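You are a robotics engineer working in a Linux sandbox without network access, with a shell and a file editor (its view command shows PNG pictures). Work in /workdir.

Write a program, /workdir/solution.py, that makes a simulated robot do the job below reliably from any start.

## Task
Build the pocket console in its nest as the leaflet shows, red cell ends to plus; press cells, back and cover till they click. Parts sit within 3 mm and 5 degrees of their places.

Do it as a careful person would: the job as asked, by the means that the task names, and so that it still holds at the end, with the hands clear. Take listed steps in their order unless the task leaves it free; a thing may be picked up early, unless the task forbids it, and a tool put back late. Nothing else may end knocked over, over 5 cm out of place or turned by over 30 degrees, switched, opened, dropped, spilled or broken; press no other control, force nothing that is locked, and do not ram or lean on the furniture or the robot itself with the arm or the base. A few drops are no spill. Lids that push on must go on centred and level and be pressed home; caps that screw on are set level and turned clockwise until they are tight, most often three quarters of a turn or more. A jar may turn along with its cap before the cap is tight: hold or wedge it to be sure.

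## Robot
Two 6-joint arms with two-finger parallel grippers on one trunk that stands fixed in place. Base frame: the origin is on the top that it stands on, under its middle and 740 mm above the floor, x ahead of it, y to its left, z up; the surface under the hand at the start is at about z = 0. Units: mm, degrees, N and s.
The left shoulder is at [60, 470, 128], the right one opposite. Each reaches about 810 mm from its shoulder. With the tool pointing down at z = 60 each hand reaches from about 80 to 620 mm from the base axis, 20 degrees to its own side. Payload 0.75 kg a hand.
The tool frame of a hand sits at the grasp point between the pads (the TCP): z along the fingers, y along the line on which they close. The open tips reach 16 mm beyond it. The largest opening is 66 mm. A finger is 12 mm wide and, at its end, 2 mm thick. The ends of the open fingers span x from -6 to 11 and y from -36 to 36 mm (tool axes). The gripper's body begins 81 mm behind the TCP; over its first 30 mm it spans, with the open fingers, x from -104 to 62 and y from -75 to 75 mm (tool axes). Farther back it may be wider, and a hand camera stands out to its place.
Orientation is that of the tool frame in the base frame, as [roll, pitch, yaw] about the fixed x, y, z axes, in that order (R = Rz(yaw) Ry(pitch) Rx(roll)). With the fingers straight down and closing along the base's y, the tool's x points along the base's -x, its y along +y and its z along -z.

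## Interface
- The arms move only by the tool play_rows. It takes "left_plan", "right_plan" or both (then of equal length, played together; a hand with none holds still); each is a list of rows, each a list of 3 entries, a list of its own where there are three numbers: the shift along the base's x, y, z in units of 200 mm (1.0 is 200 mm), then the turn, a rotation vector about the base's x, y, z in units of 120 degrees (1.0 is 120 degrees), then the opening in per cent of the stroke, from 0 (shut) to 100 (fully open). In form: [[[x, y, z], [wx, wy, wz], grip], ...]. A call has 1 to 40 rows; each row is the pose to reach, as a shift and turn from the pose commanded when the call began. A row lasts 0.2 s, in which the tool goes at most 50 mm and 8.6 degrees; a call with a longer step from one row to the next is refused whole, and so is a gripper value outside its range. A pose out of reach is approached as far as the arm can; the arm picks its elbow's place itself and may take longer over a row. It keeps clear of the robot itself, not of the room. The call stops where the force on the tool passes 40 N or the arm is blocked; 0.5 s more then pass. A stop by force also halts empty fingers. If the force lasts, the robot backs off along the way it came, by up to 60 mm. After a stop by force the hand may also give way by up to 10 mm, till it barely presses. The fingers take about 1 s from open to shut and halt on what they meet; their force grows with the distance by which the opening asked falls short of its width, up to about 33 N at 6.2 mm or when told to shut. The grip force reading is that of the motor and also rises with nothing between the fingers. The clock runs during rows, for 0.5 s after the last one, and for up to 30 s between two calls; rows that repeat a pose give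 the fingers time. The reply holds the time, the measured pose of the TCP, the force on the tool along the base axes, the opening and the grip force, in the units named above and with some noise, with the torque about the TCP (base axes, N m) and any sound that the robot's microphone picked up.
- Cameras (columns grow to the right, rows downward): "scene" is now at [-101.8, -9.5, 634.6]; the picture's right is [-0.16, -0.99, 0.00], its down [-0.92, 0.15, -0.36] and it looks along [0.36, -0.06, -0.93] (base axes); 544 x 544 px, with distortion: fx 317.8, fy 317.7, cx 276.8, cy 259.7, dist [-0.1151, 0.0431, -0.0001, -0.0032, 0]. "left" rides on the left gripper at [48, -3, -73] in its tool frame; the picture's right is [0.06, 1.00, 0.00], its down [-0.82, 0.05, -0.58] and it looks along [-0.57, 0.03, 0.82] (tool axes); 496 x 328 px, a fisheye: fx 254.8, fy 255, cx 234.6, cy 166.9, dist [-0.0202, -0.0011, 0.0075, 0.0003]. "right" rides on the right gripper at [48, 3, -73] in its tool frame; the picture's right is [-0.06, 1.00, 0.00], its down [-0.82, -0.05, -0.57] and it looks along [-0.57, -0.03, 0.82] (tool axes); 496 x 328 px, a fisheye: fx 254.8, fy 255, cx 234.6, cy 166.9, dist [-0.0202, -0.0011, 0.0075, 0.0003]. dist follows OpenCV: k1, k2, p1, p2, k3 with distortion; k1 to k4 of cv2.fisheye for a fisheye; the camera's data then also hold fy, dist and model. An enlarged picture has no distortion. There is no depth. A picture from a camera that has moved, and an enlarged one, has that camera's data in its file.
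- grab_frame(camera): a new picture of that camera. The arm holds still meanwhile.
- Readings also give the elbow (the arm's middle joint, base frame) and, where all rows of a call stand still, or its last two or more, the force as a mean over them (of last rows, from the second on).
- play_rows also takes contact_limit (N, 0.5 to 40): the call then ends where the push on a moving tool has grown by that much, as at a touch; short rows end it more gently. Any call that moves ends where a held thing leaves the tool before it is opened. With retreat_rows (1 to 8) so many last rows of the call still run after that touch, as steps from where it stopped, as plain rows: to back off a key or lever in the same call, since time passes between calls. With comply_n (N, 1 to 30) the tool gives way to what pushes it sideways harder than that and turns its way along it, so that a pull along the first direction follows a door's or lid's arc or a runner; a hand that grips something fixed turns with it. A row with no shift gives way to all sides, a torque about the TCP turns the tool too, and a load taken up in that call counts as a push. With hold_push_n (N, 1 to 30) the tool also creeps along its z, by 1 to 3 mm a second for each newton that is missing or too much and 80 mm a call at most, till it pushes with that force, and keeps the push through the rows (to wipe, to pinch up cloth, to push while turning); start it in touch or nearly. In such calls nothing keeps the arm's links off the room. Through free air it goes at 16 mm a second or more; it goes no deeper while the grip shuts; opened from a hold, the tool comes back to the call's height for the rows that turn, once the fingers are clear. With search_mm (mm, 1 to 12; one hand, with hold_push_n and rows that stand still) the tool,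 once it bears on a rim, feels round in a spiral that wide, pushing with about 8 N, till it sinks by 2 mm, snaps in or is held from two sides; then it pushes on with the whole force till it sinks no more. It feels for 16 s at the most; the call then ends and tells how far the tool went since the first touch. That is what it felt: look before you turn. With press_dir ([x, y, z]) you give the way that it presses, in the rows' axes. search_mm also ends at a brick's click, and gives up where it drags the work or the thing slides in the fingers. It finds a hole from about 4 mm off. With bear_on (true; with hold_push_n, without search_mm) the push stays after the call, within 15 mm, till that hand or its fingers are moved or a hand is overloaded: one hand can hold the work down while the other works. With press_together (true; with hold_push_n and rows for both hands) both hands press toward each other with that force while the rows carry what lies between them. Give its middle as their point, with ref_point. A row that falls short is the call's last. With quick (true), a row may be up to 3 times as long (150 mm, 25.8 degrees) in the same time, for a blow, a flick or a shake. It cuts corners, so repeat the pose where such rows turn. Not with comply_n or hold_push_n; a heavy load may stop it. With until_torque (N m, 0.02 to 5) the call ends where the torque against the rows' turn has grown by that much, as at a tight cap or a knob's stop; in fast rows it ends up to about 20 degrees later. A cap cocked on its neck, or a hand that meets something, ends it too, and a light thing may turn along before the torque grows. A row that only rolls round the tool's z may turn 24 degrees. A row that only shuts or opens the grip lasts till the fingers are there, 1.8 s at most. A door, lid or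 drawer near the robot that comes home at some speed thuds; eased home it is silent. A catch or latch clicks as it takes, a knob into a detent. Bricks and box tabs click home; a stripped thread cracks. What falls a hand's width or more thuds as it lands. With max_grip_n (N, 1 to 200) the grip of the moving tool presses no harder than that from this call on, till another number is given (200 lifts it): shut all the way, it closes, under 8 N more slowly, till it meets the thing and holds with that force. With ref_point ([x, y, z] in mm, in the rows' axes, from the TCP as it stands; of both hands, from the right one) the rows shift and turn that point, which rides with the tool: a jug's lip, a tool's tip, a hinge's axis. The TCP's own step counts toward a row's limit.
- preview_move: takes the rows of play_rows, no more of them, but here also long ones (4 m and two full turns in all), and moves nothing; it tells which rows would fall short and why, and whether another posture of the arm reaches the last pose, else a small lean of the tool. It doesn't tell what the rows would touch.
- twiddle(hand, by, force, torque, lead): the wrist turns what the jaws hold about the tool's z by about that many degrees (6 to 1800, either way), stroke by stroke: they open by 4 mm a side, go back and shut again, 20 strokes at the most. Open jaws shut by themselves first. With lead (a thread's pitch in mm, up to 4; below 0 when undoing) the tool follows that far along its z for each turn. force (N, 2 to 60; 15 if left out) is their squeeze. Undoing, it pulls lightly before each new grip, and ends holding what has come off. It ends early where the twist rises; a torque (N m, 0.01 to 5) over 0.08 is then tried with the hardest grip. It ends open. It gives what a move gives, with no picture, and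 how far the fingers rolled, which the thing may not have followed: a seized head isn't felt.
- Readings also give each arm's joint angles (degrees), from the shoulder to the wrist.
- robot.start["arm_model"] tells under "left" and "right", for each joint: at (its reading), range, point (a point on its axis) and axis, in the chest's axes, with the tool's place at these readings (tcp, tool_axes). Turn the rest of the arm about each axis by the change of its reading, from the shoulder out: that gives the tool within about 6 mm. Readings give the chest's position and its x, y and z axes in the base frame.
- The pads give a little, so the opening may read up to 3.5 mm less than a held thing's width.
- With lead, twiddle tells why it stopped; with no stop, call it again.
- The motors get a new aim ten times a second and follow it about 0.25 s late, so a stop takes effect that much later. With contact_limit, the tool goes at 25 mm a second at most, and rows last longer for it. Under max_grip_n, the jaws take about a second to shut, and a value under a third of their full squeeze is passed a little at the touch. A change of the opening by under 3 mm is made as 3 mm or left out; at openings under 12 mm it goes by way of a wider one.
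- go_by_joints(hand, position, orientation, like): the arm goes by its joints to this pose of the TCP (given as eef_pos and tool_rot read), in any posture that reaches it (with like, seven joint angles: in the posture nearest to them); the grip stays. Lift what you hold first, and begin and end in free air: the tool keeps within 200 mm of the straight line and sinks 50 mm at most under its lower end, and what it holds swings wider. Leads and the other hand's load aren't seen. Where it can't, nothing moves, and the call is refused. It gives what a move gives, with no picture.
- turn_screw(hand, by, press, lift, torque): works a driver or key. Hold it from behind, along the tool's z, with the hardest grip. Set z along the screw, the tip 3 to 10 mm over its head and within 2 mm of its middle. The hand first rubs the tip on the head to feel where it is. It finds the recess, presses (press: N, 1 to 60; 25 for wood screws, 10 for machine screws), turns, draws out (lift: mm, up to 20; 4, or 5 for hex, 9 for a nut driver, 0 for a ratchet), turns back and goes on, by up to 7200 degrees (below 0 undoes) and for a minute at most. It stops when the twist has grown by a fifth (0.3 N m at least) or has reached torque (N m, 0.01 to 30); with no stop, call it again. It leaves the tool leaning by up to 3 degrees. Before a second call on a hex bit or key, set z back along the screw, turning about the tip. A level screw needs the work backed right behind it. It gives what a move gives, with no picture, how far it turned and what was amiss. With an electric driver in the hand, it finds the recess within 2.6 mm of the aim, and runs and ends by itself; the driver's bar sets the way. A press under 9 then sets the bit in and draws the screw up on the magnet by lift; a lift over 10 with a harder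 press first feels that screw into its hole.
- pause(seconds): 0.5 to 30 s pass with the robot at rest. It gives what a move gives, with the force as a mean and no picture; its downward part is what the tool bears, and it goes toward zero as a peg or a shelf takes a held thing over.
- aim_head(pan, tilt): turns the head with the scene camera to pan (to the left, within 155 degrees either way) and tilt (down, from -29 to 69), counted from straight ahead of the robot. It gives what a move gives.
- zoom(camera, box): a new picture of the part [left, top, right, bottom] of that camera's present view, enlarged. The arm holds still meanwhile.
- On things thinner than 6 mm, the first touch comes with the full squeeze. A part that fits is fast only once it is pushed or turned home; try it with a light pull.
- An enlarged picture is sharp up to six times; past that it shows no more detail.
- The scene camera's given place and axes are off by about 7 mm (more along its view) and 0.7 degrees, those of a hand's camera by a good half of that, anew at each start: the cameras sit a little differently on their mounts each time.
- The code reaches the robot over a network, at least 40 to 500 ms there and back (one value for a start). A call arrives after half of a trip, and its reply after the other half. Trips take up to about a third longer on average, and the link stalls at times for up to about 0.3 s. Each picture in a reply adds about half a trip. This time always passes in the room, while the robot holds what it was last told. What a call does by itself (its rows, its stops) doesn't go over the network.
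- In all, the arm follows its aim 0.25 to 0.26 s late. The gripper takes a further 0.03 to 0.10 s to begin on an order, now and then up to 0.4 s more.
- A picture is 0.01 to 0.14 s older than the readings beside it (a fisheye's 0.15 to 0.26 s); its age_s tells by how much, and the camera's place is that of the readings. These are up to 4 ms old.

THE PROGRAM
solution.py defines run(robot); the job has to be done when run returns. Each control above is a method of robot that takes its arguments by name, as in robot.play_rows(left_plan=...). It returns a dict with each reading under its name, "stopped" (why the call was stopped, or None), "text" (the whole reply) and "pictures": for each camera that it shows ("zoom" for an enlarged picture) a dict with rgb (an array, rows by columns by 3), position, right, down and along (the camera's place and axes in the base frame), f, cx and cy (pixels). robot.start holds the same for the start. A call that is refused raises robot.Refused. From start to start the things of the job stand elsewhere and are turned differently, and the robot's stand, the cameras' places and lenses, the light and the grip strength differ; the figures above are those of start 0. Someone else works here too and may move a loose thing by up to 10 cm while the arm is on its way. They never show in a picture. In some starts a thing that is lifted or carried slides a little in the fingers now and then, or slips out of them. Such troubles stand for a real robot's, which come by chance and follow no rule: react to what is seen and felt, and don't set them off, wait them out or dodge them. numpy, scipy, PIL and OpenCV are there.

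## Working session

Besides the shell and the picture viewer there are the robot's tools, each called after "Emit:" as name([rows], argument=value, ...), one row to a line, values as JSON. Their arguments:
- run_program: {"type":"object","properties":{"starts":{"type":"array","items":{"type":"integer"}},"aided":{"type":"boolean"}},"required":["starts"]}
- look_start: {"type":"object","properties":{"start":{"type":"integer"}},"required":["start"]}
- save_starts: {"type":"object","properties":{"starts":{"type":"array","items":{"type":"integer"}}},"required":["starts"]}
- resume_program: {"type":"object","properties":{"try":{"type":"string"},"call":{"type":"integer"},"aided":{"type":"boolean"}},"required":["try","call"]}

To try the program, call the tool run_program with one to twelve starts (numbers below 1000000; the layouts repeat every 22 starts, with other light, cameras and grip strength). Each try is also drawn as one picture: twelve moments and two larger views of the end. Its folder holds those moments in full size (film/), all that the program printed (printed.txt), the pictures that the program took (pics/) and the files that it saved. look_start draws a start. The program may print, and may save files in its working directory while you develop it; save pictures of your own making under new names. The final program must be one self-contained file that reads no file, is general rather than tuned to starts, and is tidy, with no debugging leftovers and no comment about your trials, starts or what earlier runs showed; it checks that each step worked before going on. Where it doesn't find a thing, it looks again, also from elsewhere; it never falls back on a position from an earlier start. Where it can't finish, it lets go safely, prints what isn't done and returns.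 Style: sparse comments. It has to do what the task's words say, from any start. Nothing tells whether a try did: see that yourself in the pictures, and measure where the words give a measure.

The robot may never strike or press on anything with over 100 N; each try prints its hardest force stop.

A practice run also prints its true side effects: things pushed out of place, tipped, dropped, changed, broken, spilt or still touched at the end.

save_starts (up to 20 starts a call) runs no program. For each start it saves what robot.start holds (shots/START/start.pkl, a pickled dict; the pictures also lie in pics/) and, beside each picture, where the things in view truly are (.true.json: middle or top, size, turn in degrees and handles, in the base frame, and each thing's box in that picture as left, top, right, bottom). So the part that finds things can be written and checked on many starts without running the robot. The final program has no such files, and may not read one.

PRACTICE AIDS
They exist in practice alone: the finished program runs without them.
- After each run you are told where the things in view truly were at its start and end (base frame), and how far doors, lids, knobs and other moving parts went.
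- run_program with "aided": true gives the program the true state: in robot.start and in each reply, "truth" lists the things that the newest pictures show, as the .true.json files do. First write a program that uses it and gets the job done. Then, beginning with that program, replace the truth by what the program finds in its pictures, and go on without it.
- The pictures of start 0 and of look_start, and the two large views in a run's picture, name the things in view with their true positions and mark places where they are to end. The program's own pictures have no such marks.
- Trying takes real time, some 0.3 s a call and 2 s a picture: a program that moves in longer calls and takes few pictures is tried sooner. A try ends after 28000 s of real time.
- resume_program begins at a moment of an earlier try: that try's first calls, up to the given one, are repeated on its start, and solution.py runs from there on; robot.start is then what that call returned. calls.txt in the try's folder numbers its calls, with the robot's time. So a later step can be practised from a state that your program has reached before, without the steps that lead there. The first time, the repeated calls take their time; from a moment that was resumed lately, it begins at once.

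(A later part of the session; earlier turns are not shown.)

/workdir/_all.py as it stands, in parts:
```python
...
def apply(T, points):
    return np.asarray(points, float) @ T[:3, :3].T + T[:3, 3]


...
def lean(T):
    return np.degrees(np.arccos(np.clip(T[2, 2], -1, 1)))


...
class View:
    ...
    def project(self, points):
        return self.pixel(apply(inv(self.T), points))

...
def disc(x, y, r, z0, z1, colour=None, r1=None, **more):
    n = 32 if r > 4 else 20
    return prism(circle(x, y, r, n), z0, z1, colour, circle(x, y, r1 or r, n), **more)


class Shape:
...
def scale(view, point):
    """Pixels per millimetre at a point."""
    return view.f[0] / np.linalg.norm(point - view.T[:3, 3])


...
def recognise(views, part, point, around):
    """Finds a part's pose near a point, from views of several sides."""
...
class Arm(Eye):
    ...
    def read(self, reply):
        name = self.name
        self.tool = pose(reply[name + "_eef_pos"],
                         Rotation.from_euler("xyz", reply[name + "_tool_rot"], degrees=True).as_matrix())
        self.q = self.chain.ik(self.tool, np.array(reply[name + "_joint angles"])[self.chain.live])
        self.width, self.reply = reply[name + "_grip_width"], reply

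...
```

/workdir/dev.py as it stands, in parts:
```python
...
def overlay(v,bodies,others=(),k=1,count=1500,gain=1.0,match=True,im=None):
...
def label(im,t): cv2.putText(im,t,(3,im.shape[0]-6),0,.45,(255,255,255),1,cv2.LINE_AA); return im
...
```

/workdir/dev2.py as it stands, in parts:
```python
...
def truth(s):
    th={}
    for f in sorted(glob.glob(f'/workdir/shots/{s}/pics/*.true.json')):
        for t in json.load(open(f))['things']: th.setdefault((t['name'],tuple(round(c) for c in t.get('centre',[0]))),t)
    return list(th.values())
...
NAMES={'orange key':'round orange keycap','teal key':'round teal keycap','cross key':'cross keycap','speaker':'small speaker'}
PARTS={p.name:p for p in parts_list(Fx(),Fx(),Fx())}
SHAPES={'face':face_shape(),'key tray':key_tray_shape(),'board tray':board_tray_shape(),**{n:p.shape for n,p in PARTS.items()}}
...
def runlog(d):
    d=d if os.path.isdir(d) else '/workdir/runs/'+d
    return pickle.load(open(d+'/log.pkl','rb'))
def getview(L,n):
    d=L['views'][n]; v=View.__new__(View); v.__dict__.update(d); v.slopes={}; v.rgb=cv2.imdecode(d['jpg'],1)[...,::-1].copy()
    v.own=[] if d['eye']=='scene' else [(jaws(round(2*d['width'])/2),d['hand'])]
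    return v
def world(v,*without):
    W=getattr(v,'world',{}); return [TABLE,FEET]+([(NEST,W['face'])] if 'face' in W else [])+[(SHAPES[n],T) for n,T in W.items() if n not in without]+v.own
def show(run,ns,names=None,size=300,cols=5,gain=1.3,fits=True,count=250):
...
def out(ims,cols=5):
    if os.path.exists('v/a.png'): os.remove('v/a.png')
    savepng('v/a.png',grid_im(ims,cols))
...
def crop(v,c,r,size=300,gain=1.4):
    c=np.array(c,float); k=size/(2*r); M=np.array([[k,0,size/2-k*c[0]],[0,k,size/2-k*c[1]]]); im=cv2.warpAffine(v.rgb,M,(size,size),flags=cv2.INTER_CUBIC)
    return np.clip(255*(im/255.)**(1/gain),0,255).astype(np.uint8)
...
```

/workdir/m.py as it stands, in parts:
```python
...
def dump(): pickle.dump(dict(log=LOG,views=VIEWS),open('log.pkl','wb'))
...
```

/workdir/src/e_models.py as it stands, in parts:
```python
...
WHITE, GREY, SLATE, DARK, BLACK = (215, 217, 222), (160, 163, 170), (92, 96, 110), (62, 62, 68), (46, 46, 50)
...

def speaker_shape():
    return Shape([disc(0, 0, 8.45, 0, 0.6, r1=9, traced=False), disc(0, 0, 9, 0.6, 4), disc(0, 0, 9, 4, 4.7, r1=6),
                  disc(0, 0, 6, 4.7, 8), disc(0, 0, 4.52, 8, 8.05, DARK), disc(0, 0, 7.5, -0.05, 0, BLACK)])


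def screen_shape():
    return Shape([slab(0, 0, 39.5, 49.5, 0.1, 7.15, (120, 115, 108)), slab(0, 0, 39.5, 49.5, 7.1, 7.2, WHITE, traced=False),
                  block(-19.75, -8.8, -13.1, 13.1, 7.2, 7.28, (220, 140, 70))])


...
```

View /workdir/v/a.png

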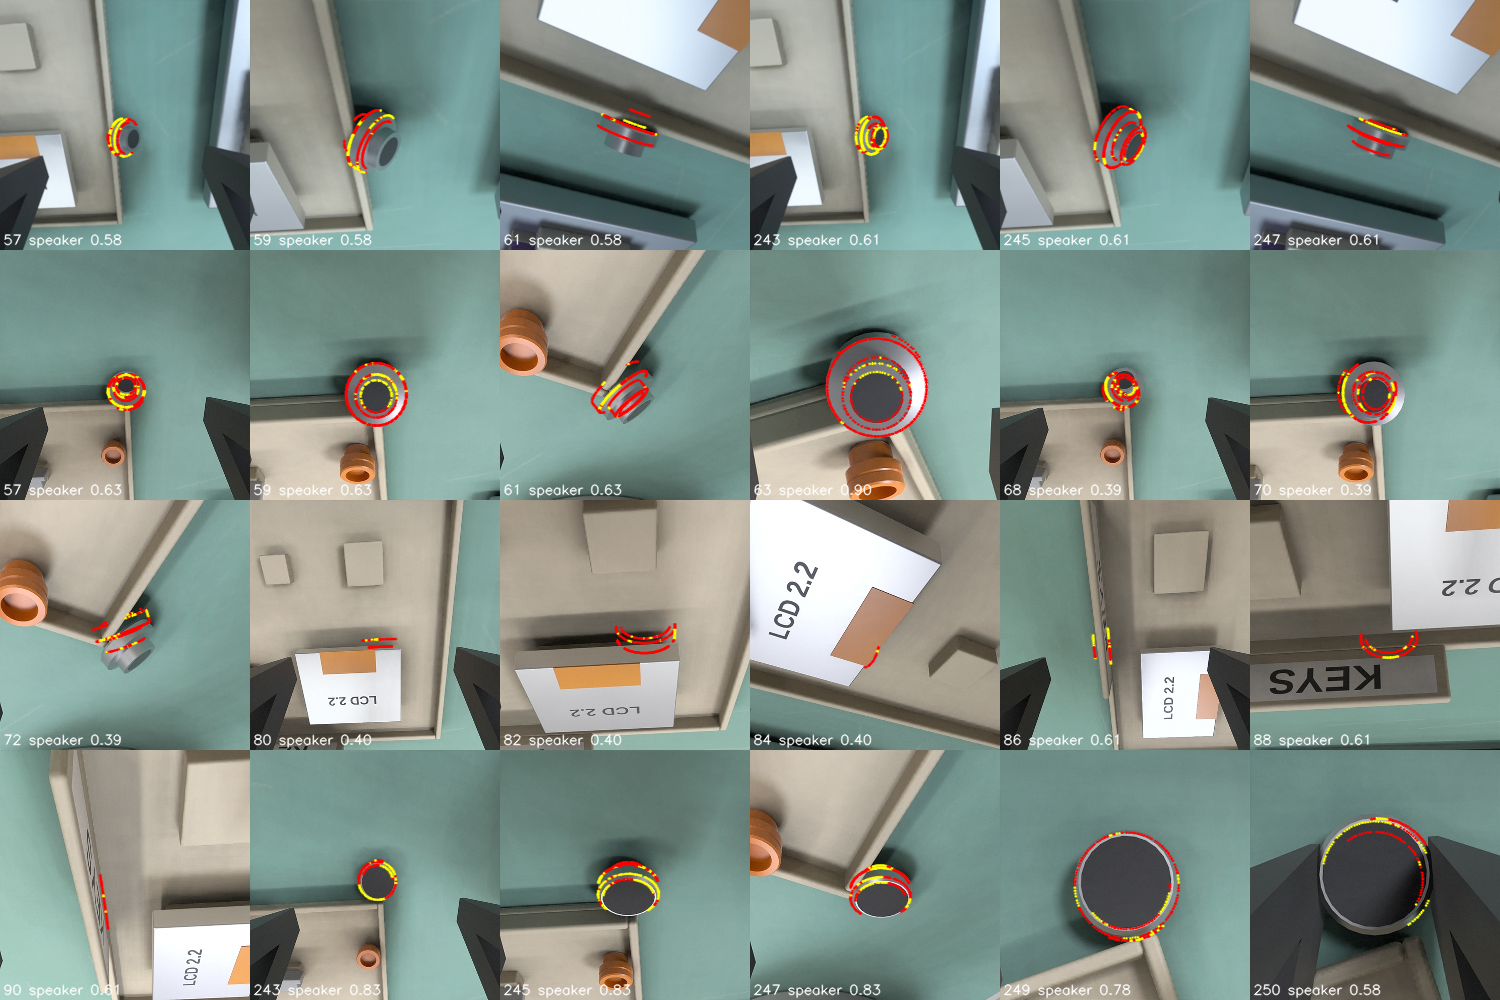

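```bash
cd /workdir && cat > t.py <<'E'
exec(open('dev2.py').read())
ims=show('021_start9',[57,59,61,63,74,85,86,87,90,92,94,96,98,101,103,105,107],size=250,fits=False)+show('021_start15',[23,27,29,34,36,73,75],size=250,fits=False) if 0 else []
ims=show('021_start9',[57,59,61,63,74,85,86,87,90,92,94,96,98,101,103,105,107],size=250,fits=False)+show('021_start15',[23,27,29,34,36,71,73],size=250,fits=False)
out(ims,6)
E
python t.py; cat src/d_tint.py; grep "in hand" runs/021_start15/say.txt runs/021_start9/say.txt | head -14 | cut -c1-170
```

```text
# ---------------------------------------------------------------- finding things by colour

def tint(rgb):
    """Two measures of hue and a lightly weighted one of brightness."""
    log = np.log(np.asarray(rgb, np.float32) + 8)
    return np.stack([log[..., 0] - log[..., 1], log[..., 2] - log[..., 1], 0.3 * log.mean(-1)], -1)


def lattice(middle, half, pitch):
    steps = [np.arange(-int(h / pitch), int(h / pitch) + 1) * pitch for h in half]
    return np.stack(np.meshgrid(*steps, [0.0], indexing="ij"), -1)[:, :, 0] + middle


class Sheet:
    """A view laid out on a level plane, and how much each spot differs from the bodies known to be there."""

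    def __init__(self, view, bodies, middle, half, pitch):
        self.pitch, self.eye, self.points = pitch, view.T[:3, 3], lattice(middle, half, pitch)
        px = view.project(self.points)
        smooth = cv2.GaussianBlur(view.rgb, (0, 0), max(0.3, 0.35 * pitch * scale(view, middle)))
        self.tint = tint(cv2.remap(smooth, px.astype(np.float32), None, cv2.INTER_LINEAR))
        self.rays = unit(self.points - self.eye)
        distance, colour, owner = cast(bodies, self.eye, self.rays.reshape(-1, 3))
        self.distance, owner = distance.reshape(px.shape[:2]), owner.reshape(px.shape[:2])
        known = tint(colour).reshape(self.tint.shape)
        seen = view.inside(px) & (self.rays @ view.T[:3, 2] > 0.3) & np.isfinite(known[..., 0])
        self.novelty = np.zeros(seen.shape, np.float32)
        if not seen.any():
            return
        self.tint -= np.median((self.tint - known)[seen], 0)
        for body in np.unique(owner[seen]):
            mine = seen & (owner == body)
            known[mine] += np.clip(np.median((self.tint - known)[mine], 0), -0.1, 0.1)
        step = max(1, round(1.2 / pitch))
        differences = [np.sum((self.tint - np.roll(known, (i * step, j * step), (0, 1))) ** 2, -1)
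                       for i in (-1, 0, 1) for j in (-1, 0, 1)]
        least = np.nan_to_num(np.min(differences, 0)) * seen
        self.novelty = (least ** 2 / (least ** 2 + 0.13 ** 4)).astype(np.float32)

    def likeness(self, paint):
        width = 0.17 + 0.18 * np.linalg.norm(paint[:2] - tint(GREY)[:2])
        return np.exp(-0.5 * np.sum((self.tint - paint) ** 2, -1) / width ** 2).astype(np.float32)

    def merit(self, bodies, yaws):
        """How well each spot matches a group of bodies, judged by its colours from above, and at which yaw."""
        size = max(np.linalg.norm(apply(T, shape.corners)[:, :2], axis=1).max() for shape, T in bodies)
        rim = 3 + 0.1 * size
        points = lattice(np.zeros(3), (size + rim + self.pitch,) * 2, self.pitch)
        eye = np.array([0, 0, 5000.0])
        _, colour, owner = cast(bodies, eye, unit(points - eye).reshape(-1, 3))
        inside = (owner >= 0).reshape(points.shape[:2])
        paints = tint(np.where(np.isnan(colour), GREY, colour)).reshape(points.shape)
        ring = ~inside & (ndimage.distance_transform_edt(~inside) * self.pitch < rim)
        layers, left = [], inside.copy()
        while left.sum() > 0.04 * inside.sum():
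            values, counts = np.unique(paints[left].round(1), axis=0, return_counts=True)
            paint = values[counts.argmax()]
            mask = left & (np.linalg.norm(paints - paint, axis=-1) < 0.15)
            left &= ~mask
            kernel = mask / inside.sum() - 0.6 * ring / ring.sum() * mask.sum() / inside.sum()
            layers.append((self.novelty * self.likeness(paint), kernel.astype(np.float32)))
        maps = []
        for yaw in yaws:
            M = cv2.getRotationMatrix2D(((len(points) - 1) / 2,) * 2, float(yaw), 1.0)
            maps.append(sum(cv2.filter2D(layer, -1, cv2.warpAffine(kernel, M, kernel.shape), borderType=cv2.BORDER_CONSTANT)
                            for layer, kernel in layers))
        return np.max(maps, 0), np.asarray(yaws)[np.argmax(maps, 0)]

    def peaks(self, merit, apart, count):
        merit, found = merit.copy(), []
        for _ in range(count):
            found.append(np.unravel_index(merit.argmax(), merit.shape))
            merit[np.linalg.norm(self.points - self.points[found[-1]], axis=-1) < apart] = -1
        return found

    def behind(self, merit, points):
        """The merit of the spots that lie in line with the points."""
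        corner = self.points[0, 0]
        spots = self.eye + (points - self.eye) * (corner[2] - self.eye[2]) / (points[:, 2:] - self.eye[2])
        return ndimage.map_coordinates(merit, (spots - corner)[:, :2].T / self.pitch, order=1)
runs/021_start15/say.txt:     in hand #28 True [0.36, 0.56, 0.54, 0.48] [ -1.47  -0.27   0.59   1.92 -11.3    1.25] at [-2.13 -0.27  0.89] hold z 0.9 w 16.7
runs/021_start15/say.txt:     in hand #29 True [0.76, 0.76] [ 0.14  0.22  2.83 -2.36 26.84 -0.41] at [-2.   -0.05  3.72] hold z 3.7 w 16.7
runs/021_start15/say.txt:     in hand #39 False [0.44, 0.42] [0. 0. 0. 0. 0. 0.] at [-0.79  0.05 -0.08] hold z -0.08 w 16.6
runs/021_start15/say.txt:     in hand #40 True [0.75, 0.76] [-1.27 -0.13  3.87  0.54 15.59 -0.23] at [-2.05 -0.09  3.79] hold z 3.77 w 16.6
runs/021_start15/say.txt:     in hand #50 False [0.37, 0.0] [0. 0. 0. 0. 0. 0.] at [-0.65  0.    0.23] hold z 0.23 w 16.7
runs/021_start15/say.txt:     in hand #51 True [0.76, 0.76] [-1.17 -0.05  3.57 -0.08 15.89 -0.09] at [-1.82 -0.04  3.79] hold z 3.77 w 16.7
runs/021_start15/say.txt:     in hand #61 False [0.41, 0.0] [0. 0. 0. 0. 0. 0.] at [-0.56  0.    0.13] hold z 0.13 w 16.6
runs/021_start15/say.txt:     in hand #62 True [0.76, 0.74, 0.74] [-0.84 -0.05  3.78  0.38 16.1   0.28] at [-1.4  -0.05  3.91] hold z 3.9 w 16.6
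runs/021_start15/say.txt:     in hand #72 False [0.36, 0.0] [0. 0. 0. 0. 0. 0.] at [-0.71  0.    0.03] hold z 0.03 w 16.7
runs/021_start15/say.txt:     in hand #73 True [0.68, 0.61, 0.73, 0.73] [ -2.38   0.04   3.54  -1.43 -22.84  -1.23] at [-3.09  0.04  3.58] hold z 3.64 w 16.7
runs/021_start9/say.txt:     in hand #86 True [0.75, 0.75] [-0.75 -0.27  1.98  1.31  4.31 -2.17] at [ 0.51 -0.27  2.11] hold z 2.1 w 16.8
runs/021_start9/say.txt:     in hand #87 True [0.62, 0.66, 0.65, 0.68] [-4.97 -0.15 -0.16 -0.22 -1.96  0.28] at [-4.46 -0.42  1.95] hold z 2.1 w 16.8
runs/021_start9/say.txt:     in hand #97 True [0.53, 0.53, 0.57, 0.76] [-2.09 -0.02  3.74 -0.07 15.15 -0.12] at [-3.08 -0.02  3.86] hold z 3.98 w 16.8
runs/021_start9/say.txt:     in hand #98 True [0.72, 0.7, 0.74, 0.73] [-2.74  0.63  5.49 -9.35 -5.89 -2.5 ] at [-5.82  0.61  9.34] hold z 9.33 w 16.8
```

View /workdir/v/a.png

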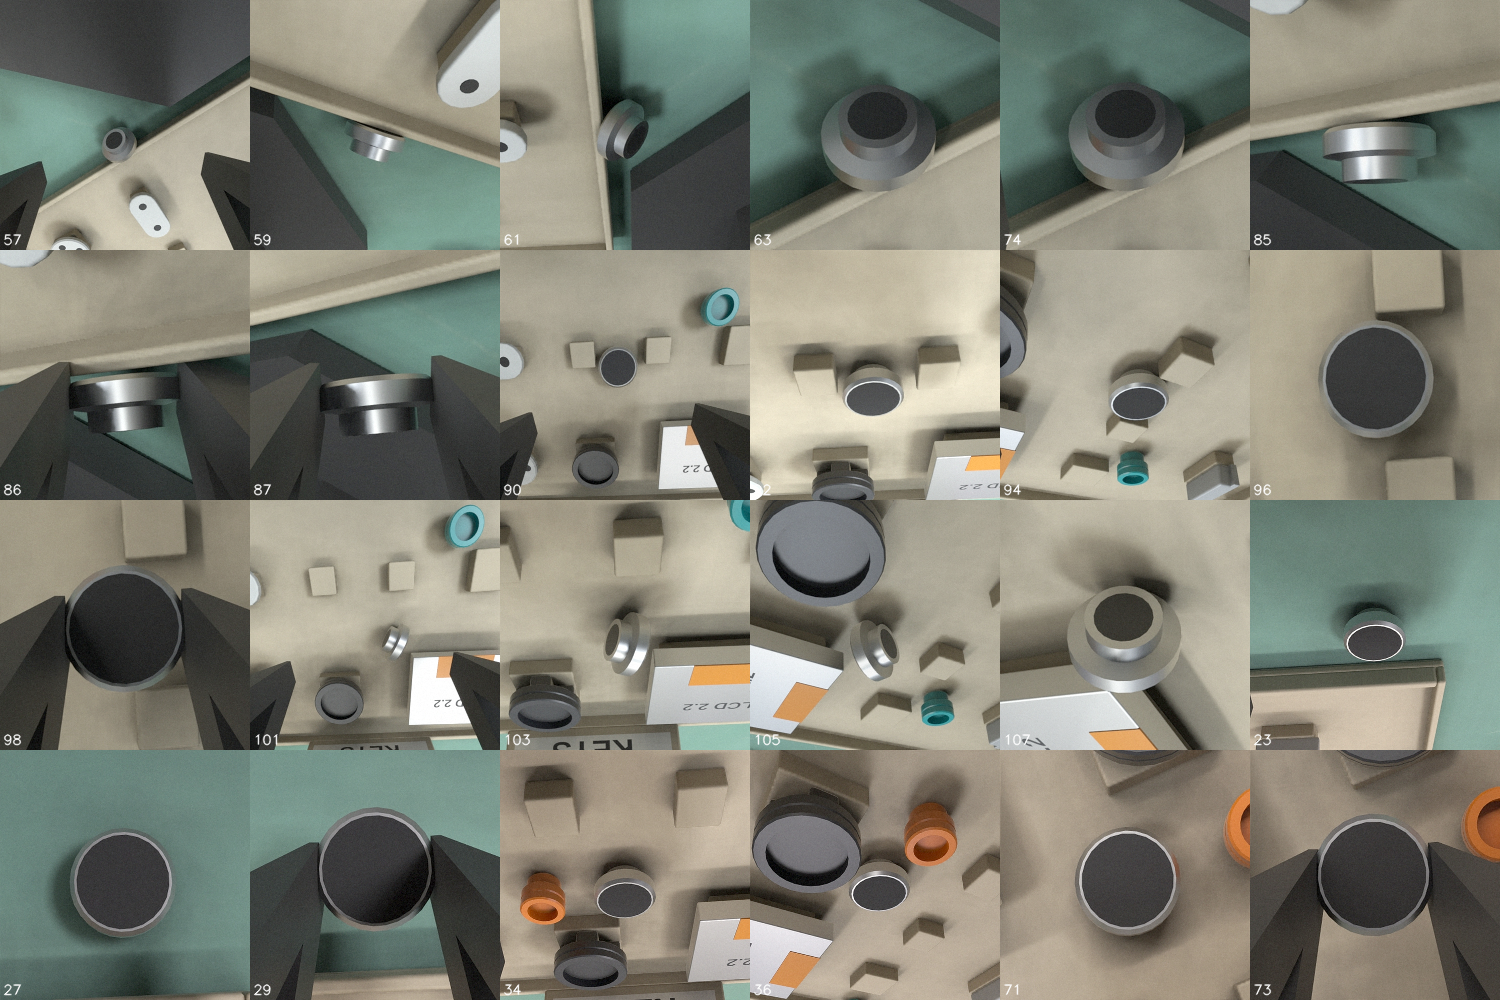

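```bash
cd /workdir && cat > t.py <<'E'
exec(open('dev2.py').read())
ims=[]
for run,ns in (('021_start9',[85,96,103]),('021_start15',[23,34,29])):
    L=runlog(run)
    for n in ns:
        v=getview(L,n); F=[l for l in L['log'] if l['kind']=='fit' and n in l['views'] and l['name']=='speaker']; f=max(F,key=lambda l:l['score'])
        c=v.project(apply(f['T'],SHAPES['speaker'].middle)); r=12*scale(v,f['T'][:3,3])
        ims.append(label(crop(v,c,r,500,1.6),f"{n} {f['score']:.2f} l{lean(f['T']):.0f} z{apply(f['T'],[0,0,4])[2]:.1f}"))
out(ims,3)
for s in range(20):
    print(s,[(t['centre'],t.get('size'),{k:v for k,v in t.items() if k not in('name','centre','size','box')}) for t in truth(s) if 'speaker' in t['name']][:1])
E
python t.py
```

```text
0 [([95.0, -337.0, 8.0], [18.0, 18.0, 8.0], {'yaw': 138.0, 'tilt': 0, 'foot_top_z': [4.0, 12.0]})]
1 [([62.0, -183.0, 11.0], [18.0, 18.0, 8.0], {'yaw': 61.0, 'tilt': 22, 'foot_top_z': [3.0, 19.0]})]
2 [([44.0, -255.0, 9.0], [18.0, 18.0, 8.0], {'yaw': -2.0, 'tilt': 52, 'foot_top_z': [-1.0, 19.0]})]
3 [([110.0, -347.0, 8.0], [18.0, 18.0, 8.0], {'yaw': 47.0, 'tilt': 0, 'foot_top_z': [4.0, 12.0]})]
4 [([58.0, -172.0, 14.0], [18.0, 18.0, 8.0], {'yaw': 23.0, 'tilt': 0, 'foot_top_z': [10.0, 18.0]})]
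5 [([170.0, -167.0, 9.0], [18.0, 18.0, 8.0], {'yaw': -175.0, 'tilt': 60, 'foot_top_z': [-1.0, 20.0]})]
6 [([61.0, -190.0, 11.0], [18.0, 18.0, 8.0], {'yaw': -177.0, 'tilt': 24, 'foot_top_z': [4.0, 18.0]})]
7 [([111.0, -178.0, 12.0], [18.0, 18.0, 8.0], {'yaw': 36.0, 'tilt': 32, 'foot_top_z': [2.0, 22.0]})]
8 [([125.0, -177.0, 12.0], [18.0, 18.0, 8.0], {'yaw': -76.0, 'tilt': 32, 'foot_top_z': [3.0, 21.0]})]
9 [([132.0, -366.0, 9.0], [18.0, 18.0, 8.0], {'yaw': -117.0, 'tilt': 49, 'foot_top_z': [-2.0, 20.0]})]
10 [([187.0, -275.0, 14.0], [18.0, 18.0, 8.0], {'yaw': 29.0, 'tilt': 0, 'foot_top_z': [10.0, 18.0]})]
11 [([43.0, -121.0, 9.0], [18.0, 18.0, 8.0], {'yaw': 129.0, 'tilt': 43, 'foot_top_z': [-3.0, 20.0]})]
12 [([62.0, -339.0, 11.0], [18.0, 18.0, 8.0], {'yaw': -168.0, 'tilt': 22, 'foot_top_z': [3.0, 18.0]})]
13 [([52.0, -194.0, 8.0], [18.0, 18.0, 8.0], {'yaw': 113.0, 'tilt': 0, 'foot_top_z': [4.0, 12.0]})]
14 [([141.0, -282.0, 14.0], [18.0, 18.0, 8.0], {'yaw': -87.0, 'tilt': 0, 'foot_top_z': [10.0, 18.0]})]
15 [([31.0, -193.0, 4.0], [18.0, 18.0, 8.0], {'yaw': 9.0, 'tilt': 180, 'foot_top_z': [0.0, 8.0]})]
16 [([178.0, -164.0, 9.0], [18.0, 18.0, 8.0], {'yaw': -179.0, 'tilt': 52, 'foot_top_z': [-1.0, 18.0]})]
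17 [([65.0, -349.0, 11.0], [18.0, 18.0, 8.0], {'yaw': -17.0, 'tilt': 24, 'foot_top_z': [3.0, 19.0]})]
18 [([95.0, -192.0, 8.0], [18.0, 18.0, 8.0], {'yaw': -81.0, 'tilt': 0, 'foot_top_z': [4.0, 12.0]})]
19 [([87.0, -346.0, 8.0], [18.0, 18.0, 8.0], {'yaw': -23.0, 'tilt': 0, 'foot_top_z': [4.0, 12.0]})]
```

View /workdir/v/a.png

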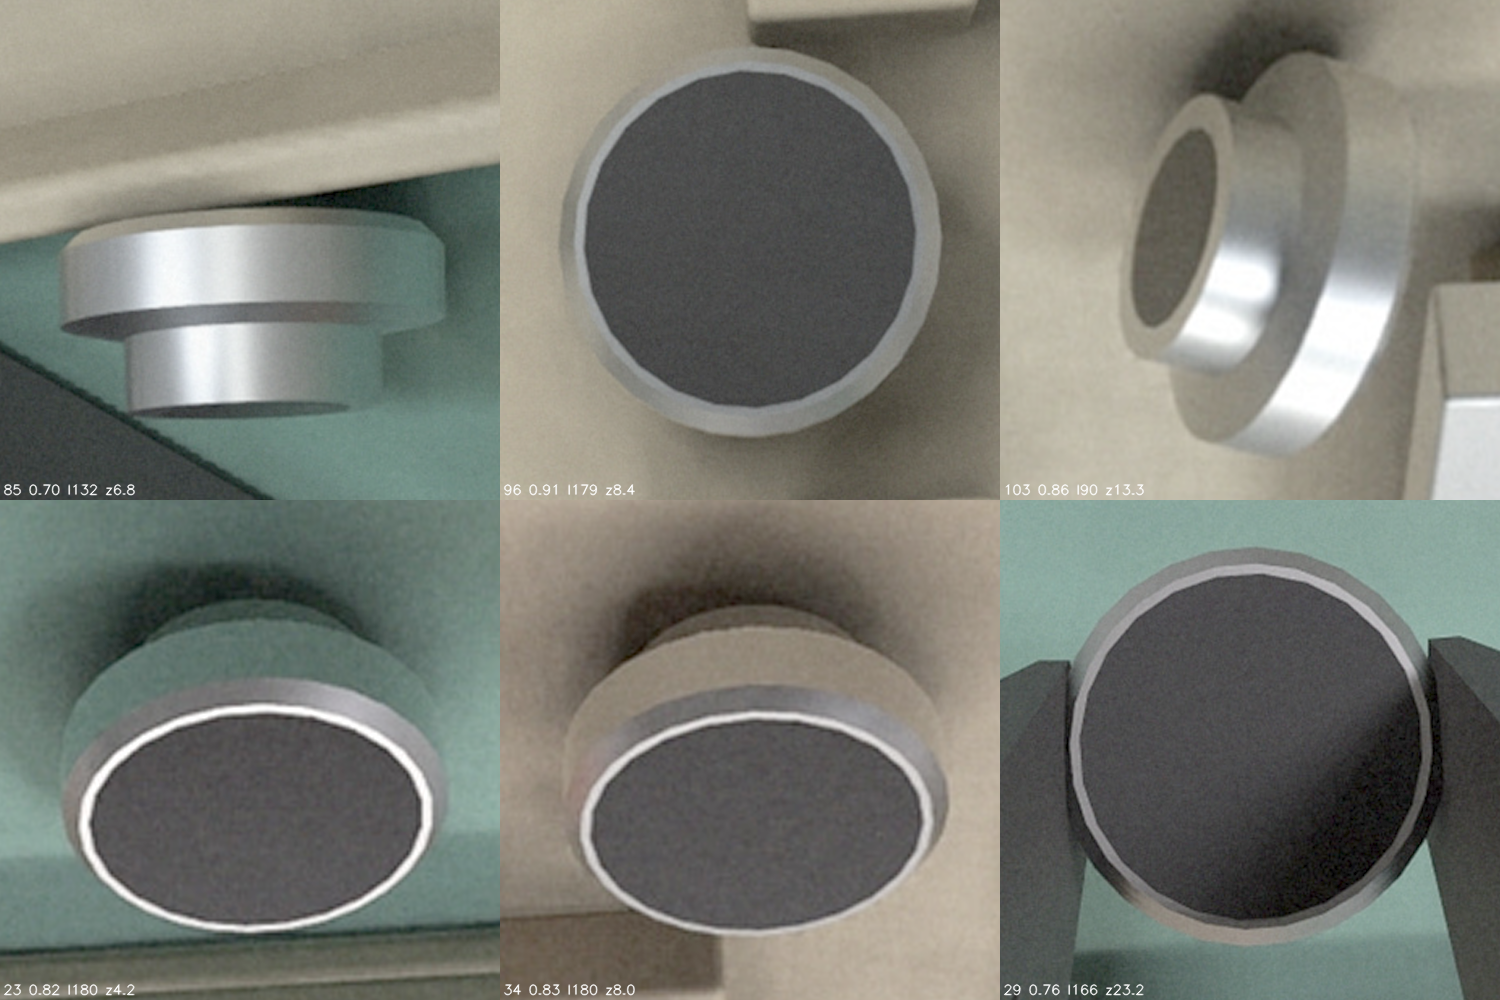

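```bash
cd /workdir && cat hb.py; cat t1.py | head -40; cat src/c_cam.py; ls runs | tr '\n' ' '; grep -h "study speaker" runs/0{18,19,20,21}*/say.txt | grep -c True
```

```text
_M=MOCK; _S=S; os.chdir('/workdir'); exec(open('dev2.py').read())
def setup(run,n):
    L=runlog(run); W=L['views'][n]['world']; b=Builder(_M)
    for f in (b.face,b.keys,b.boards):
        T=W[f.name]; b.calibration.enter(f,[*T[:3,3],heading(T)],[.1]*4); b.fixtures.append(f)
    for p in b.parts:
        if p.name in W: p.put(b.nearest(W[p.name][:3,3]),W[p.name]); p.known=True
    b.P={p.name:p for p in b.parts}
    return b
exec(open('t1.py').read())
import re
run='020_start%d'%_S; L=runlog(run)
calls=[l for l in L['log'] if l['kind']=='call' and l['name']=='study']
for c in calls[:int(os.environ.get('N',9))] if _S!=3 else [c for c in calls if c['t0']>790][:12]:
    F=[l for l in L['log'] if l['kind']=='fit' and c['t0']<=l['t']<=c['t'] and len(l['views'])>1 and l['name'] in PARTS]
    ns=[n for n,d in L['views'].items() if c['t0']<d['t']<=c['t'] and d['eye']!='scene' and d['k'] is None][-3:]
    if not F or not ns: continue
    f=max(F,key=lambda f:f['score']); b=setup(run,ns[0]); part=b.P[f['name']]; part.on=None; point=c['a'][0]; size=part.shape.size
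    t=time.time(); places,chance=b.resting_places(part,point); votes=0; s=''; views=[]
    for k,n in enumerate(ns):
        v=getview(L,n); views.append(v); half=2*size+(14 if k else 30)
        sheet,merit=b.colours(v,part,point,half,size/14); votes=votes+sheet.behind(np.maximum(merit,0),places)*chance; point=places[votes.argmax()]; s+=' %s %.2f'%(point.round(),votes.max())
    print(f['name'][:7],c['a'][0].round(),s,'| was',apply(f['T'],part.shape.middle).round(),round(f['score'],2),round(time.time()-t,1))
    if _S==3 and ns[0]==195:
        t=time.time(); r=recognise(views[:2],part,point,b.around(part)); print('   rec',r.score,r.count,apply(r.T,part.shape.middle),lean(r.T),time.time()-t,len(attitudes(part)))


# ---------------------------------------------------------------- pictures

class View:
    """A picture with its lens; T is the camera's pose in the frame that is worked in."""

    def __init__(self, data):
        self.rgb = np.asarray(data["rgb"])
        self.f = np.array([data["f"], data.get("fy", data["f"])], float)
        self.c = np.array([data["cx"], data["cy"]], float)
        self.k = np.asarray(data["dist"], float) if "dist" in data else None
        self.fisheye = data.get("model") == "fisheye"
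        u, _, v = np.linalg.svd(np.array([data["right"], data["down"], data["along"]], float).T)
        self.T = pose(data["position"], u @ v)
        self.size, self.slopes = np.array(self.rgb.shape[1::-1]), {}

    def pixel(self, local):
        xy = local[..., :2] / np.maximum(local[..., 2:], 1e-3)
        if self.k is not None:
            k, r2 = self.k, np.sum(xy ** 2, -1, keepdims=True) + 1e-12
            if self.fisheye:
                a = np.arctan(np.sqrt(r2))
                xy = xy / np.sqrt(r2) * a * (1 + k[0] * a ** 2 + k[1] * a ** 4 + k[2] * a ** 6 + k[3] * a ** 8)
            else:
                cross = 2 * xy[..., :1] * xy[..., 1:]
                xy = xy * (1 + k[0] * r2 + k[1] * r2 ** 2) + cross * k[[2, 3]] + (r2 + 2 * xy ** 2) * k[[3, 2]]
        return xy * self.f + self.c

    def project(self, points):
        return self.pixel(apply(inv(self.T), points))

    def rays(self, pixels):
        xy = (np.asarray(pixels, float) - self.c) / self.f
        if self.k is not None:
            flat = xy.reshape(-1, 1, 2)
            undo = cv2.fisheye.undistortPoints if self.fisheye else cv2.undistortPoints
            xy = undo(flat, np.eye(3), self.k).reshape(xy.shape)
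        return unit(np.concatenate([xy, np.ones_like(xy[..., :1])], -1)) @ self.T[:3, :3].T

    def on_level(self, pixels, z):
        d = self.rays(pixels)
        return self.T[:3, 3] + d * (z - self.T[2, 3]) / np.minimum(d[..., 2:], -1e-3)

    def inside(self, pixels, margin=0):
        return np.all((pixels >= margin) & (pixels <= self.size - 1 - margin), -1)

    def gradients(self, blur):
        """Colour gradients at a blur, evened out over enlargement and shade."""
        blur = max(blur, np.clip(self.f[0] / 900, 0.9, 2.0))
        if blur not in self.slopes:
            smooth = cv2.GaussianBlur(self.rgb.astype(np.float32), (0, 0), blur)
            gain = blur / 0.9 * np.clip(100 / (smooth.mean(2, keepdims=True) + 1), 1, 3) ** 0.5
            self.slopes[blur] = [cv2.Sobel(smooth, -1, 1 - k, k) / 8 * gain.astype(np.float32) for k in (0, 1)]
        return self.slopes[blur]
002_start1 003_start0 004_start1 004_start10 004_start2 004_start3 004_start4 004_start5 004_start6 004_start7 004_start8 004_start9 005_start0 006_start0 007_start0 008_start0 008_start11 008_start6 009_start0 010_start17 010_start7 011_start17 012_start17 012_start7 013_start17 014_start17 015_start17 016_start0 016_start17 016_start2 016_start7 017_start0 018_start0 018_start17 018_start4 018_start7 019_start13 019_start17 019_start5 019_start7 019_start8 020_start0 020_start12 020_start13 020_start15 020_start16 020_start17 020_start3 020_start4 020_start5 020_start7 020_start8 020_start9 021_start0 021_start1 021_start10 021_start11 021_start13 021_start15 021_start16 021_start2 021_start5 021_start6 021_start7 021_start9 46
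```

```bash
cd /workdir && cat > mkbench.py <<'E'
exec(open('dev2.py').read())
cases=[]
for run in sorted(glob.glob('runs/019*')+glob.glob('runs/02*')):
    if not os.path.exists(run+'/log.pkl'): continue
    s=int(run.split('start')[1]); L=runlog(run)
    if s>19: continue
    picks=[l['t'] for l in L['log'] if l['kind']=='call' and l['name']=='pick']
    for c in [l for l in L['log'] if l['kind']=='call' and l['name']=='study']:
        F=[l for l in L['log'] if l['kind']=='fit' and c['t0']<l['t']<=c['t'] and len(l['views'])==3 and l['name'] in PARTS]
        if not F: continue
        f=max(F,key=lambda f:f['score']); name=f['name']
        tr=[t for t in truth(s) if t['name']==NAMES.get(name)]
        first=not any(t<c['t0'] for t in picks)
        cases.append(dict(run=run[5:],s=s,name=name,ns=f['views'],views={n:L['views'][n] for n in f['views']},point=c['a'][0],old=(f['T'],f['score']),truth=tr[0] if tr else None,first=first))
pickle.dump(cases,open('bench.pkl','wb'))
for k,c in enumerate(cases):
    if c['name']=='speaker': print(k,c['run'],c['ns'][0],c['point'].round(),c['first'],'true',c['truth']['centre'],c['truth']['tilt'],'old',apply(c['old'][0],[0,0,4]).round(),round(lean(c['old'][0])),round(c['old'][1],2))
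print(len(cases))
E
python mkbench.py | awk '{$1=$1};1' | cut -c1-120
```

```text
16 020_start0 21 [ 82. -342. 10.] True true [95.0, -337.0, 8.0] 0 old [ 102. -338. 8.] 0 0.93
20 020_start0 84 [ 130. -137. 20.] False true [95.0, -337.0, 8.0] 0 old [ 135. -141. 4.] 0 0.94
23 020_start12 21 [ 60. -336. 10.] True true [62.0, -339.0, 11.0] 22 old [ 62. -339. 11.] 22 0.87
31 020_start15 21 [ 26. -194. 10.] True true [31.0, -193.0, 4.0] 180 old [ 28. -190. 4.] 180 0.83
35 020_start15 68 [ 108. -196. 13.] False true [31.0, -193.0, 4.0] 180 old [ 117. -205. 8.] 179 0.87
36 020_start15 79 [ 107. -196. 13.] False true [31.0, -193.0, 4.0] 180 old [ 113. -199. 8.] 179 0.87
37 020_start15 90 [ 107. -203. 12.] False true [31.0, -193.0, 4.0] 180 old [ 109. -203. 8.] 179 0.87
40 020_start16 139 [ 169. -161. 9.] True true [178.0, -164.0, 9.0] 52 old [ 169. -162. 7.] 52 0.66
41 020_start16 150 [ 102. -195. 9.] False true [178.0, -164.0, 9.0] 52 old [ 100. -195. 7.] 0 0.95
42 020_start16 161 [ 100. -194. 7.] False true [178.0, -164.0, 9.0] 52 old [ 99. -194. 7.] 0 0.93
50 020_start17 21 [ 71. -342. 10.] True true [65.0, -349.0, 11.0] 24 old [ 68. -350. 12.] 24 0.95
57 020_start3 21 [ 111. -349. 10.] True true [110.0, -347.0, 8.0] 0 old [ 103. -345. 8.] 0 0.93
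75 020_start4 21 [ 56. -170. 10.] True true [58.0, -172.0, 14.0] 0 old [ 61. -171. 15.] 0 0.94
78 020_start4 68 [ 58. -169. 14.] False true [58.0, -172.0, 14.0] 0 old [ 57. -170. 14.] 0 0.94
89 020_start8 21 [ 134. -182. 10.] True true [125.0, -177.0, 12.0] 32 old [ 133. -179. 12.] 32 0.88
93 020_start8 68 [ 133. -179. 12.] False true [125.0, -177.0, 12.0] 32 old [ 134. -180. 12.] 28 0.9
94 020_start8 79 [ 133. -180. 12.] False true [125.0, -177.0, 12.0] 32 old [ 133. -181. 12.] 25 0.9
95 020_start9 21 [ 199. -281. 10.] True true [132.0, -366.0, 9.0] 49 old [ 190. -279. 22.] 17 0.31
96 020_start9 27 [ 195. -289. 10.] True true [132.0, -366.0, 9.0] 49 old [ 191. -278. 18.] 145 0.46
97 020_start9 33 [ 205. -288. 10.] True true [132.0, -366.0, 9.0] 49 old [ 194. -272. 15.] 121 0.42
98 020_start9 40 [ 194. -275. 10.] True true [132.0, -366.0, 9.0] 49 old [ 190. -278. 21.] 9 0.3
99 020_start9 50 [ 189. -273. 10.] True true [132.0, -366.0, 9.0] 49 old [ 192. -279. 19.] 5 0.34
100 020_start9 57 [ 193. -278. 10.] True true [132.0, -366.0, 9.0] 49 old [ 189. -279. 24.] 155 0.32
101 020_start9 64 [141. -99. 11.] True true [132.0, -366.0, 9.0] 49 old [180. -88. -15.] 0 0.0
102 020_start9 71 [136. -66. 10.] True true [132.0, -366.0, 9.0] 49 old [163. -38. 35.] 73 0.2
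103 020_start9 78 [156. -14. 10.] True true [132.0, -366.0, 9.0] 49 old [187. -23. -1.] 0 0.0
107 020_start9 130 [ 214. -277. 10.] True true [132.0, -366.0, 9.0] 49 old [ 185. -236. -6.] 0 0.0
108 020_start9 166 [136. -66. 10.] True true [132.0, -366.0, 9.0] 49 old [166. -40. 22.] 130 0.22
109 020_start9 173 [156. -14. 10.] True true [132.0, -366.0, 9.0] 49 old [186. -19. 21.] 51 0.43
110 020_start9 192 [ 214. -278. 10.] True true [132.0, -366.0, 9.0] 49 old [ 185. -236. -6.] 0 0.0
111 020_start9 274 [136. -67. 10.] False true [132.0, -366.0, 9.0] 49 old [158. -42. 35.] 59 0.2
112 020_start9 281 [156. -14. 10.] False true [132.0, -366.0, 9.0] 49 old [184. -18. 23.] 132 0.37
120 021_start0 89 [ 100. -335. 10.] True true [95.0, -337.0, 8.0] 0 old [ 102. -337. 9.] 0 0.94
121 021_start0 104 [160. 17. 26.] False true [95.0, -337.0, 8.0] 0 old [160. 18. 27.] 0 0.96
127 021_start1 57 [ 61. -183. 10.] True true [62.0, -183.0, 11.0] 22 old [ 62. -183. 12.] 22 0.93
128 021_start1 68 [ 62. -182. 12.] False true [62.0, -183.0, 11.0] 22 old [ 61. -182. 9.] 0 0.96
134 021_start11 57 [ 40. -121. 10.] True true [43.0, -121.0, 9.0] 43 old [ 43. -121. 7.] 44 0.63
135 021_start11 68 [ 44. -121. 7.] False true [43.0, -121.0, 9.0] 43 old [ 45. -123. 5.] 49 0.39
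136 021_start11 80 [ 167. -157. 10.] False true [43.0, -121.0, 9.0] 43 old [ 172. -155. 5.] 73 0.4
137 021_start11 86 [ 215. -203. 10.] False true [43.0, -121.0, 9.0] 43 old [ 228. -197. 7.] 83 0.61
138 021_start11 105 [ 40. -123. 10.] False true [43.0, -121.0, 9.0] 43 old [ 47. -123. 3.] 59 0.4
139 021_start11 111 [ 169. -183. 10.] False true [43.0, -121.0, 9.0] 43 old [ 177. -184. 4.] 44 0.48
140 021_start11 117 [ 168. -160. 10.] False true [43.0, -121.0, 9.0] 43 old [ 174. -159. 6.] 53 0.47
141 021_start11 130 [151. 201. 10.] False true [43.0, -121.0, 9.0] 43 old [147. 202. 13.] 164 0.34
142 021_start11 138 [ 87. -312. 10.] False true [43.0, -121.0, 9.0] 43 old [ 92. -310. 12.] 47 0.38
143 021_start11 146 [ 217. -226. 10.] False true [43.0, -121.0, 9.0] 43 old [ 225. -215. 6.] 84 0.42
144 021_start11 154 [138. -17. 10.] False true [43.0, -121.0, 9.0] 43 old [143. -7. 24.] 70 0.45
145 021_start11 161 [178. 9. 10.] False true [43.0, -121.0, 9.0] 43 old [185. 5. 25.] 104 0.34
146 021_start11 170 [127. -23. 10.] False true [43.0, -121.0, 9.0] 43 old [140. -8. 27.] 96 0.36
147 021_start11 180 [163. 262. 11.] False true [43.0, -121.0, 9.0] 43 old [156. 262. 26.] 110 0.39
148 021_start11 196 [ 40. -122. 10.] False true [43.0, -121.0, 9.0] 43 old [ 47. -124. 3.] 107 0.37
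149 021_start11 202 [ 216. -204. 10.] False true [43.0, -121.0, 9.0] 43 old [ 228. -197. 3.] 89 0.5
150 021_start11 208 [ 168. -160. 10.] False true [43.0, -121.0, 9.0] 43 old [ 180. -169. 25.] 123 0.22
151 021_start11 214 [150. 202. 11.] False true [43.0, -121.0, 9.0] 43 old [148. 201. 13.] 160 0.41
152 021_start11 221 [ 209. -184. 10.] False true [43.0, -121.0, 9.0] 43 old [ 208. -191. 27.] 74 0.33
153 021_start11 228 [ 37. -302. 10.] False true [43.0, -121.0, 9.0] 43 old [ 42. -308. 6.] 107 0.36
154 021_start11 236 [ 176. -174. 10.] False true [43.0, -121.0, 9.0] 43 old [ 183. -168. 13.] 75 0.3
155 021_start11 243 [ 24. -122. 10.] False true [43.0, -121.0, 9.0] 43 old [ 22. -122. 4.] 179 0.83
156 021_start11 258 [ 149. -219. 10.] False true [43.0, -121.0, 9.0] 43 old [ 144. -222. 8.] 179 0.88
162 021_start15 21 [ 26. -194. 10.] True true [31.0, -193.0, 4.0] 180 old [ 27. -190. 4.] 180 0.82
163 021_start15 32 [ 160. -262. 8.] False true [31.0, -193.0, 4.0] 180 old [ 164. -262. 8.] 180 0.83
164 021_start15 43 [ 155. -263. 8.] False true [31.0, -193.0, 4.0] 180 old [ 164. -262. 8.] 180 0.89
165 021_start15 54 [ 154. -261. 8.] False true [31.0, -193.0, 4.0] 180 old [ 163. -262. 8.] 180 0.85
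166 021_start15 65 [ 155. -263. 8.] False true [31.0, -193.0, 4.0] 180 old [ 163. -263. 8.] 179 0.85
170 021_start16 57 [ 167. -161. 10.] True true [178.0, -164.0, 9.0] 52 old [ 167. -164. 6.] 129 0.58
171 021_start16 63 [125. -87. 20.] True true [178.0, -164.0, 9.0] 52 old [130. -91. 24.] 106 0.27
172 021_start16 69 [ 3. -366. 10.] True true [178.0, -164.0, 9.0] 52 old [ -6. -371. 3.] 110 0.25
173 021_start16 75 [ -7. -376. 10.] True true [178.0, -164.0, 9.0] 52 old [ -9. -376. -1.] 89 0.3
174 021_start16 82 [ 159. -206. 10.] True true [178.0, -164.0, 9.0] 52 old [ 165. -201. 7.] 39 0.5
175 021_start16 90 [ 172. -245. 10.] True true [178.0, -164.0, 9.0] 52 old [ 171. -236. 10.] 59 0.45
176 021_start16 98 [137. -97. 10.] True true [178.0, -164.0, 9.0] 52 old [139. -99. 18.] 23 0.39
177 021_start16 105 [129. -64. 10.] True true [178.0, -164.0, 9.0] 52 old [134. -52. 22.] 77 0.43
178 021_start16 122 [168. -17. 10.] True true [178.0, -164.0, 9.0] 52 old [175. -15. 23.] 67 0.28
179 021_start16 129 [143. 277. 9.] True true [178.0, -164.0, 9.0] 52 old [136. 275. 20.] 18 0.34
180 021_start16 136 [145. 248. 9.] True true [178.0, -164.0, 9.0] 52 old [140. 242. 25.] 17 0.33
181 021_start16 143 [149. 209. 9.] True true [178.0, -164.0, 9.0] 52 old [151. 208. 11.] 161 0.45
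182 021_start16 157 [ 167. -162. 10.] True true [178.0, -164.0, 9.0] 52 old [ 169. -163. 6.] 52 0.43
183 021_start16 163 [125. -87. 20.] True true [178.0, -164.0, 9.0] 52 old [131. -92. 24.] 104 0.23
184 021_start16 169 [ 2. -367. 10.] True true [178.0, -164.0, 9.0] 52 old [ 1. -371. 6.] 110 0.24
185 021_start16 175 [ 136. -101. 20.] True true [178.0, -164.0, 9.0] 52 old [141. -97. 22.] 123 0.33
186 021_start16 186 [ 172. -245. 10.] True true [178.0, -164.0, 9.0] 52 old [ 174. -236. 8.] 56 0.49
187 021_start16 195 [129. -65. 10.] True true [178.0, -164.0, 9.0] 52 old [134. -51. 26.] 101 0.34
188 021_start16 205 [169. -17. 10.] True true [178.0, -164.0, 9.0] 52 old [176. -16. 25.] 102 0.34
189 021_start16 212 [153. 243. 9.] True true [178.0, -164.0, 9.0] 52 old [149. 239. 18.] 131 0.39
190 021_start16 220 [150. 210. 9.] True true [178.0, -164.0, 9.0] 52 old [149. 208. 11.] 168 0.47
191 021_start16 227 [139. 269. 10.] True true [178.0, -164.0, 9.0] 52 old [133. 261. 18.] 47 0.35
192 021_start16 243 [ 168. -161. 10.] True true [178.0, -164.0, 9.0] 52 old [ 168. -162. 8.] 51 0.61
193 021_start16 254 [ 99. -196. 11.] False true [178.0, -164.0, 9.0] 52 old [ 98. -197. 8.] 0 0.95
198 021_start2 57 [ 48. -255. 10.] True true [44.0, -255.0, 9.0] 52 old [ 49. -254. 9.] 53 0.88
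203 021_start6 57 [ 66. -191. 10.] True true [61.0, -190.0, 11.0] 24 old [ 67. -190. 11.] 23 0.92
215 021_start9 57 [ 126. -365. 10.] True true [132.0, -366.0, 9.0] 49 old [ 128. -365. 8.] 49 0.74
216 021_start9 68 [ 127. -365. 8.] False true [132.0, -366.0, 9.0] 49 old [ 128. -365. 7.] 47 0.78
217 021_start9 79 [ 127. -365. 8.] False true [132.0, -366.0, 9.0] 49 old [ 128. -363. 7.] 132 0.66
218 021_start9 90 [ 153. -264. 9.] False true [132.0, -366.0, 9.0] 49 old [ 140. -264. 8.] 180 0.88
219 021_start9 101 [ 161. -260. 9.] False true [132.0, -366.0, 9.0] 49 old [ 162. -250. 13.] 90 0.86
220
```

```bash
cd /workdir && python - <<'E'
import re
p='src/e_models.py'; s=open(p).read()
old=s[s.index('def speaker_shape():'):s.index('def screen_shape')]
new='''def speaker_shape():
    return Shape([disc(0, 0, 8.25, 0, 0.75, r1=9), disc(0, 0, 9, 0.75, 4), disc(0, 0, 9, 4, 4.7, r1=6), disc(0, 0, 6, 4.7, 8),
                  disc(0, 0, 5.9, 8, 8.02, WHITE, traced=False), disc(0, 0, 4.52, 8.02, 8.05, DARK),
                  disc(0, 0, 8.2, -0.02, 0, WHITE, traced=False), disc(0, 0, 7.75, -0.02, -0.05, DARK)])


'''
open(p,'w').write(s.replace(old,new))
E
cat > bn.py <<'E'
exec(open('dev2.py').read())
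CASES=pickle.load(open('bench.pkl','rb'))
def load(k):
    c=CASES[k]; L=dict(views=c['views']); views=[getview(L,n) for n in c['ns']]; part=PARTS[c['name']]
    def around(v): return world(v,c['name'])
    return c,views,part,around
def sheet_of(k,T,size=250,r=None):
    c,views,part,around=load(k); ims=[]
    for v in views:
        kk=size*2.2/v.size[0] if v is views[0] else size*1.6/v.size[0]
        im=overlay(v,[(part.shape,T)],around(v),k=kk,count=120,gain=1.5); p=v.project(apply(T,part.shape.middle))*kk
        im=cv2.getRectSubPix(im,(size,size),tuple(map(float,p))); ims.append(label(im,f'{k}'))
    return ims
E
cat > t.py <<'E'
exec(open('bn.py').read())
ims=[]
for k in [134,135,138,170,182,192,215,217,198,162,219,137]:
    c,views,part,around=load(k); t=time.time()
    r=recognise(views,part,apply(c['old'][0],[0,0,4]),around); print(k,c['truth']['centre'],c['truth']['tilt'],apply(r.T,[0,0,4]).round(1),round(lean(r.T)),round(r.score,2),round(r.count),round(r.evidence,1),round(time.time()-t,1)); ims+=sheet_of(k,r.T)
out(ims,6)
E
OMP_NUM_THREADS=1 python t.py
```

```text
134 [43.0, -121.0, 9.0] 43 [  42.2 -121.4    5.4] 42 0.5 468 34.5 3.5
135 [43.0, -121.0, 9.0] 43 [  48.1 -126.1    1.3] 130 0.31 241 -47.2 3.4
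138 [43.0, -121.0, 9.0] 43 [  50.8 -126.1    0.5] 103 0.36 218 -21.4 3.5
170 [178.0, -164.0, 9.0] 52 [ 167.2 -161.2    6.8] 50 0.41 451 -14.5 3.5
182 [178.0, -164.0, 9.0] 52 [ 167.  -162.     6.6] 53 0.34 455 -50.4 3.4
192 [178.0, -164.0, 9.0] 52 [ 168.3 -162.1    7.7] 52 0.64 464 98.7 3.7
215 [132.0, -366.0, 9.0] 49 [ 128.3 -365.2    8.2] 49 0.39 472 -20.7 3.2
217 [132.0, -366.0, 9.0] 49 [ 128.3 -363.6    7. ] 133 0.58 442 65.5 3.3
198 [44.0, -255.0, 9.0] 52 [  49.5 -253.9    9.5] 53 0.9 487 230.9 3.4
162 [31.0, -193.0, 4.0] 180 [  27.4 -190.2    4.3] 180 0.82 479 234.7 3.0
219 [132.0, -366.0, 9.0] 49 [ 161.5 -249.6   13.3] 90 0.77 493 165.5 3.5
137 [43.0, -121.0, 9.0] 43 [ 230.6 -196.5    6.2] 89 0.48 118 1.7 3.8
```

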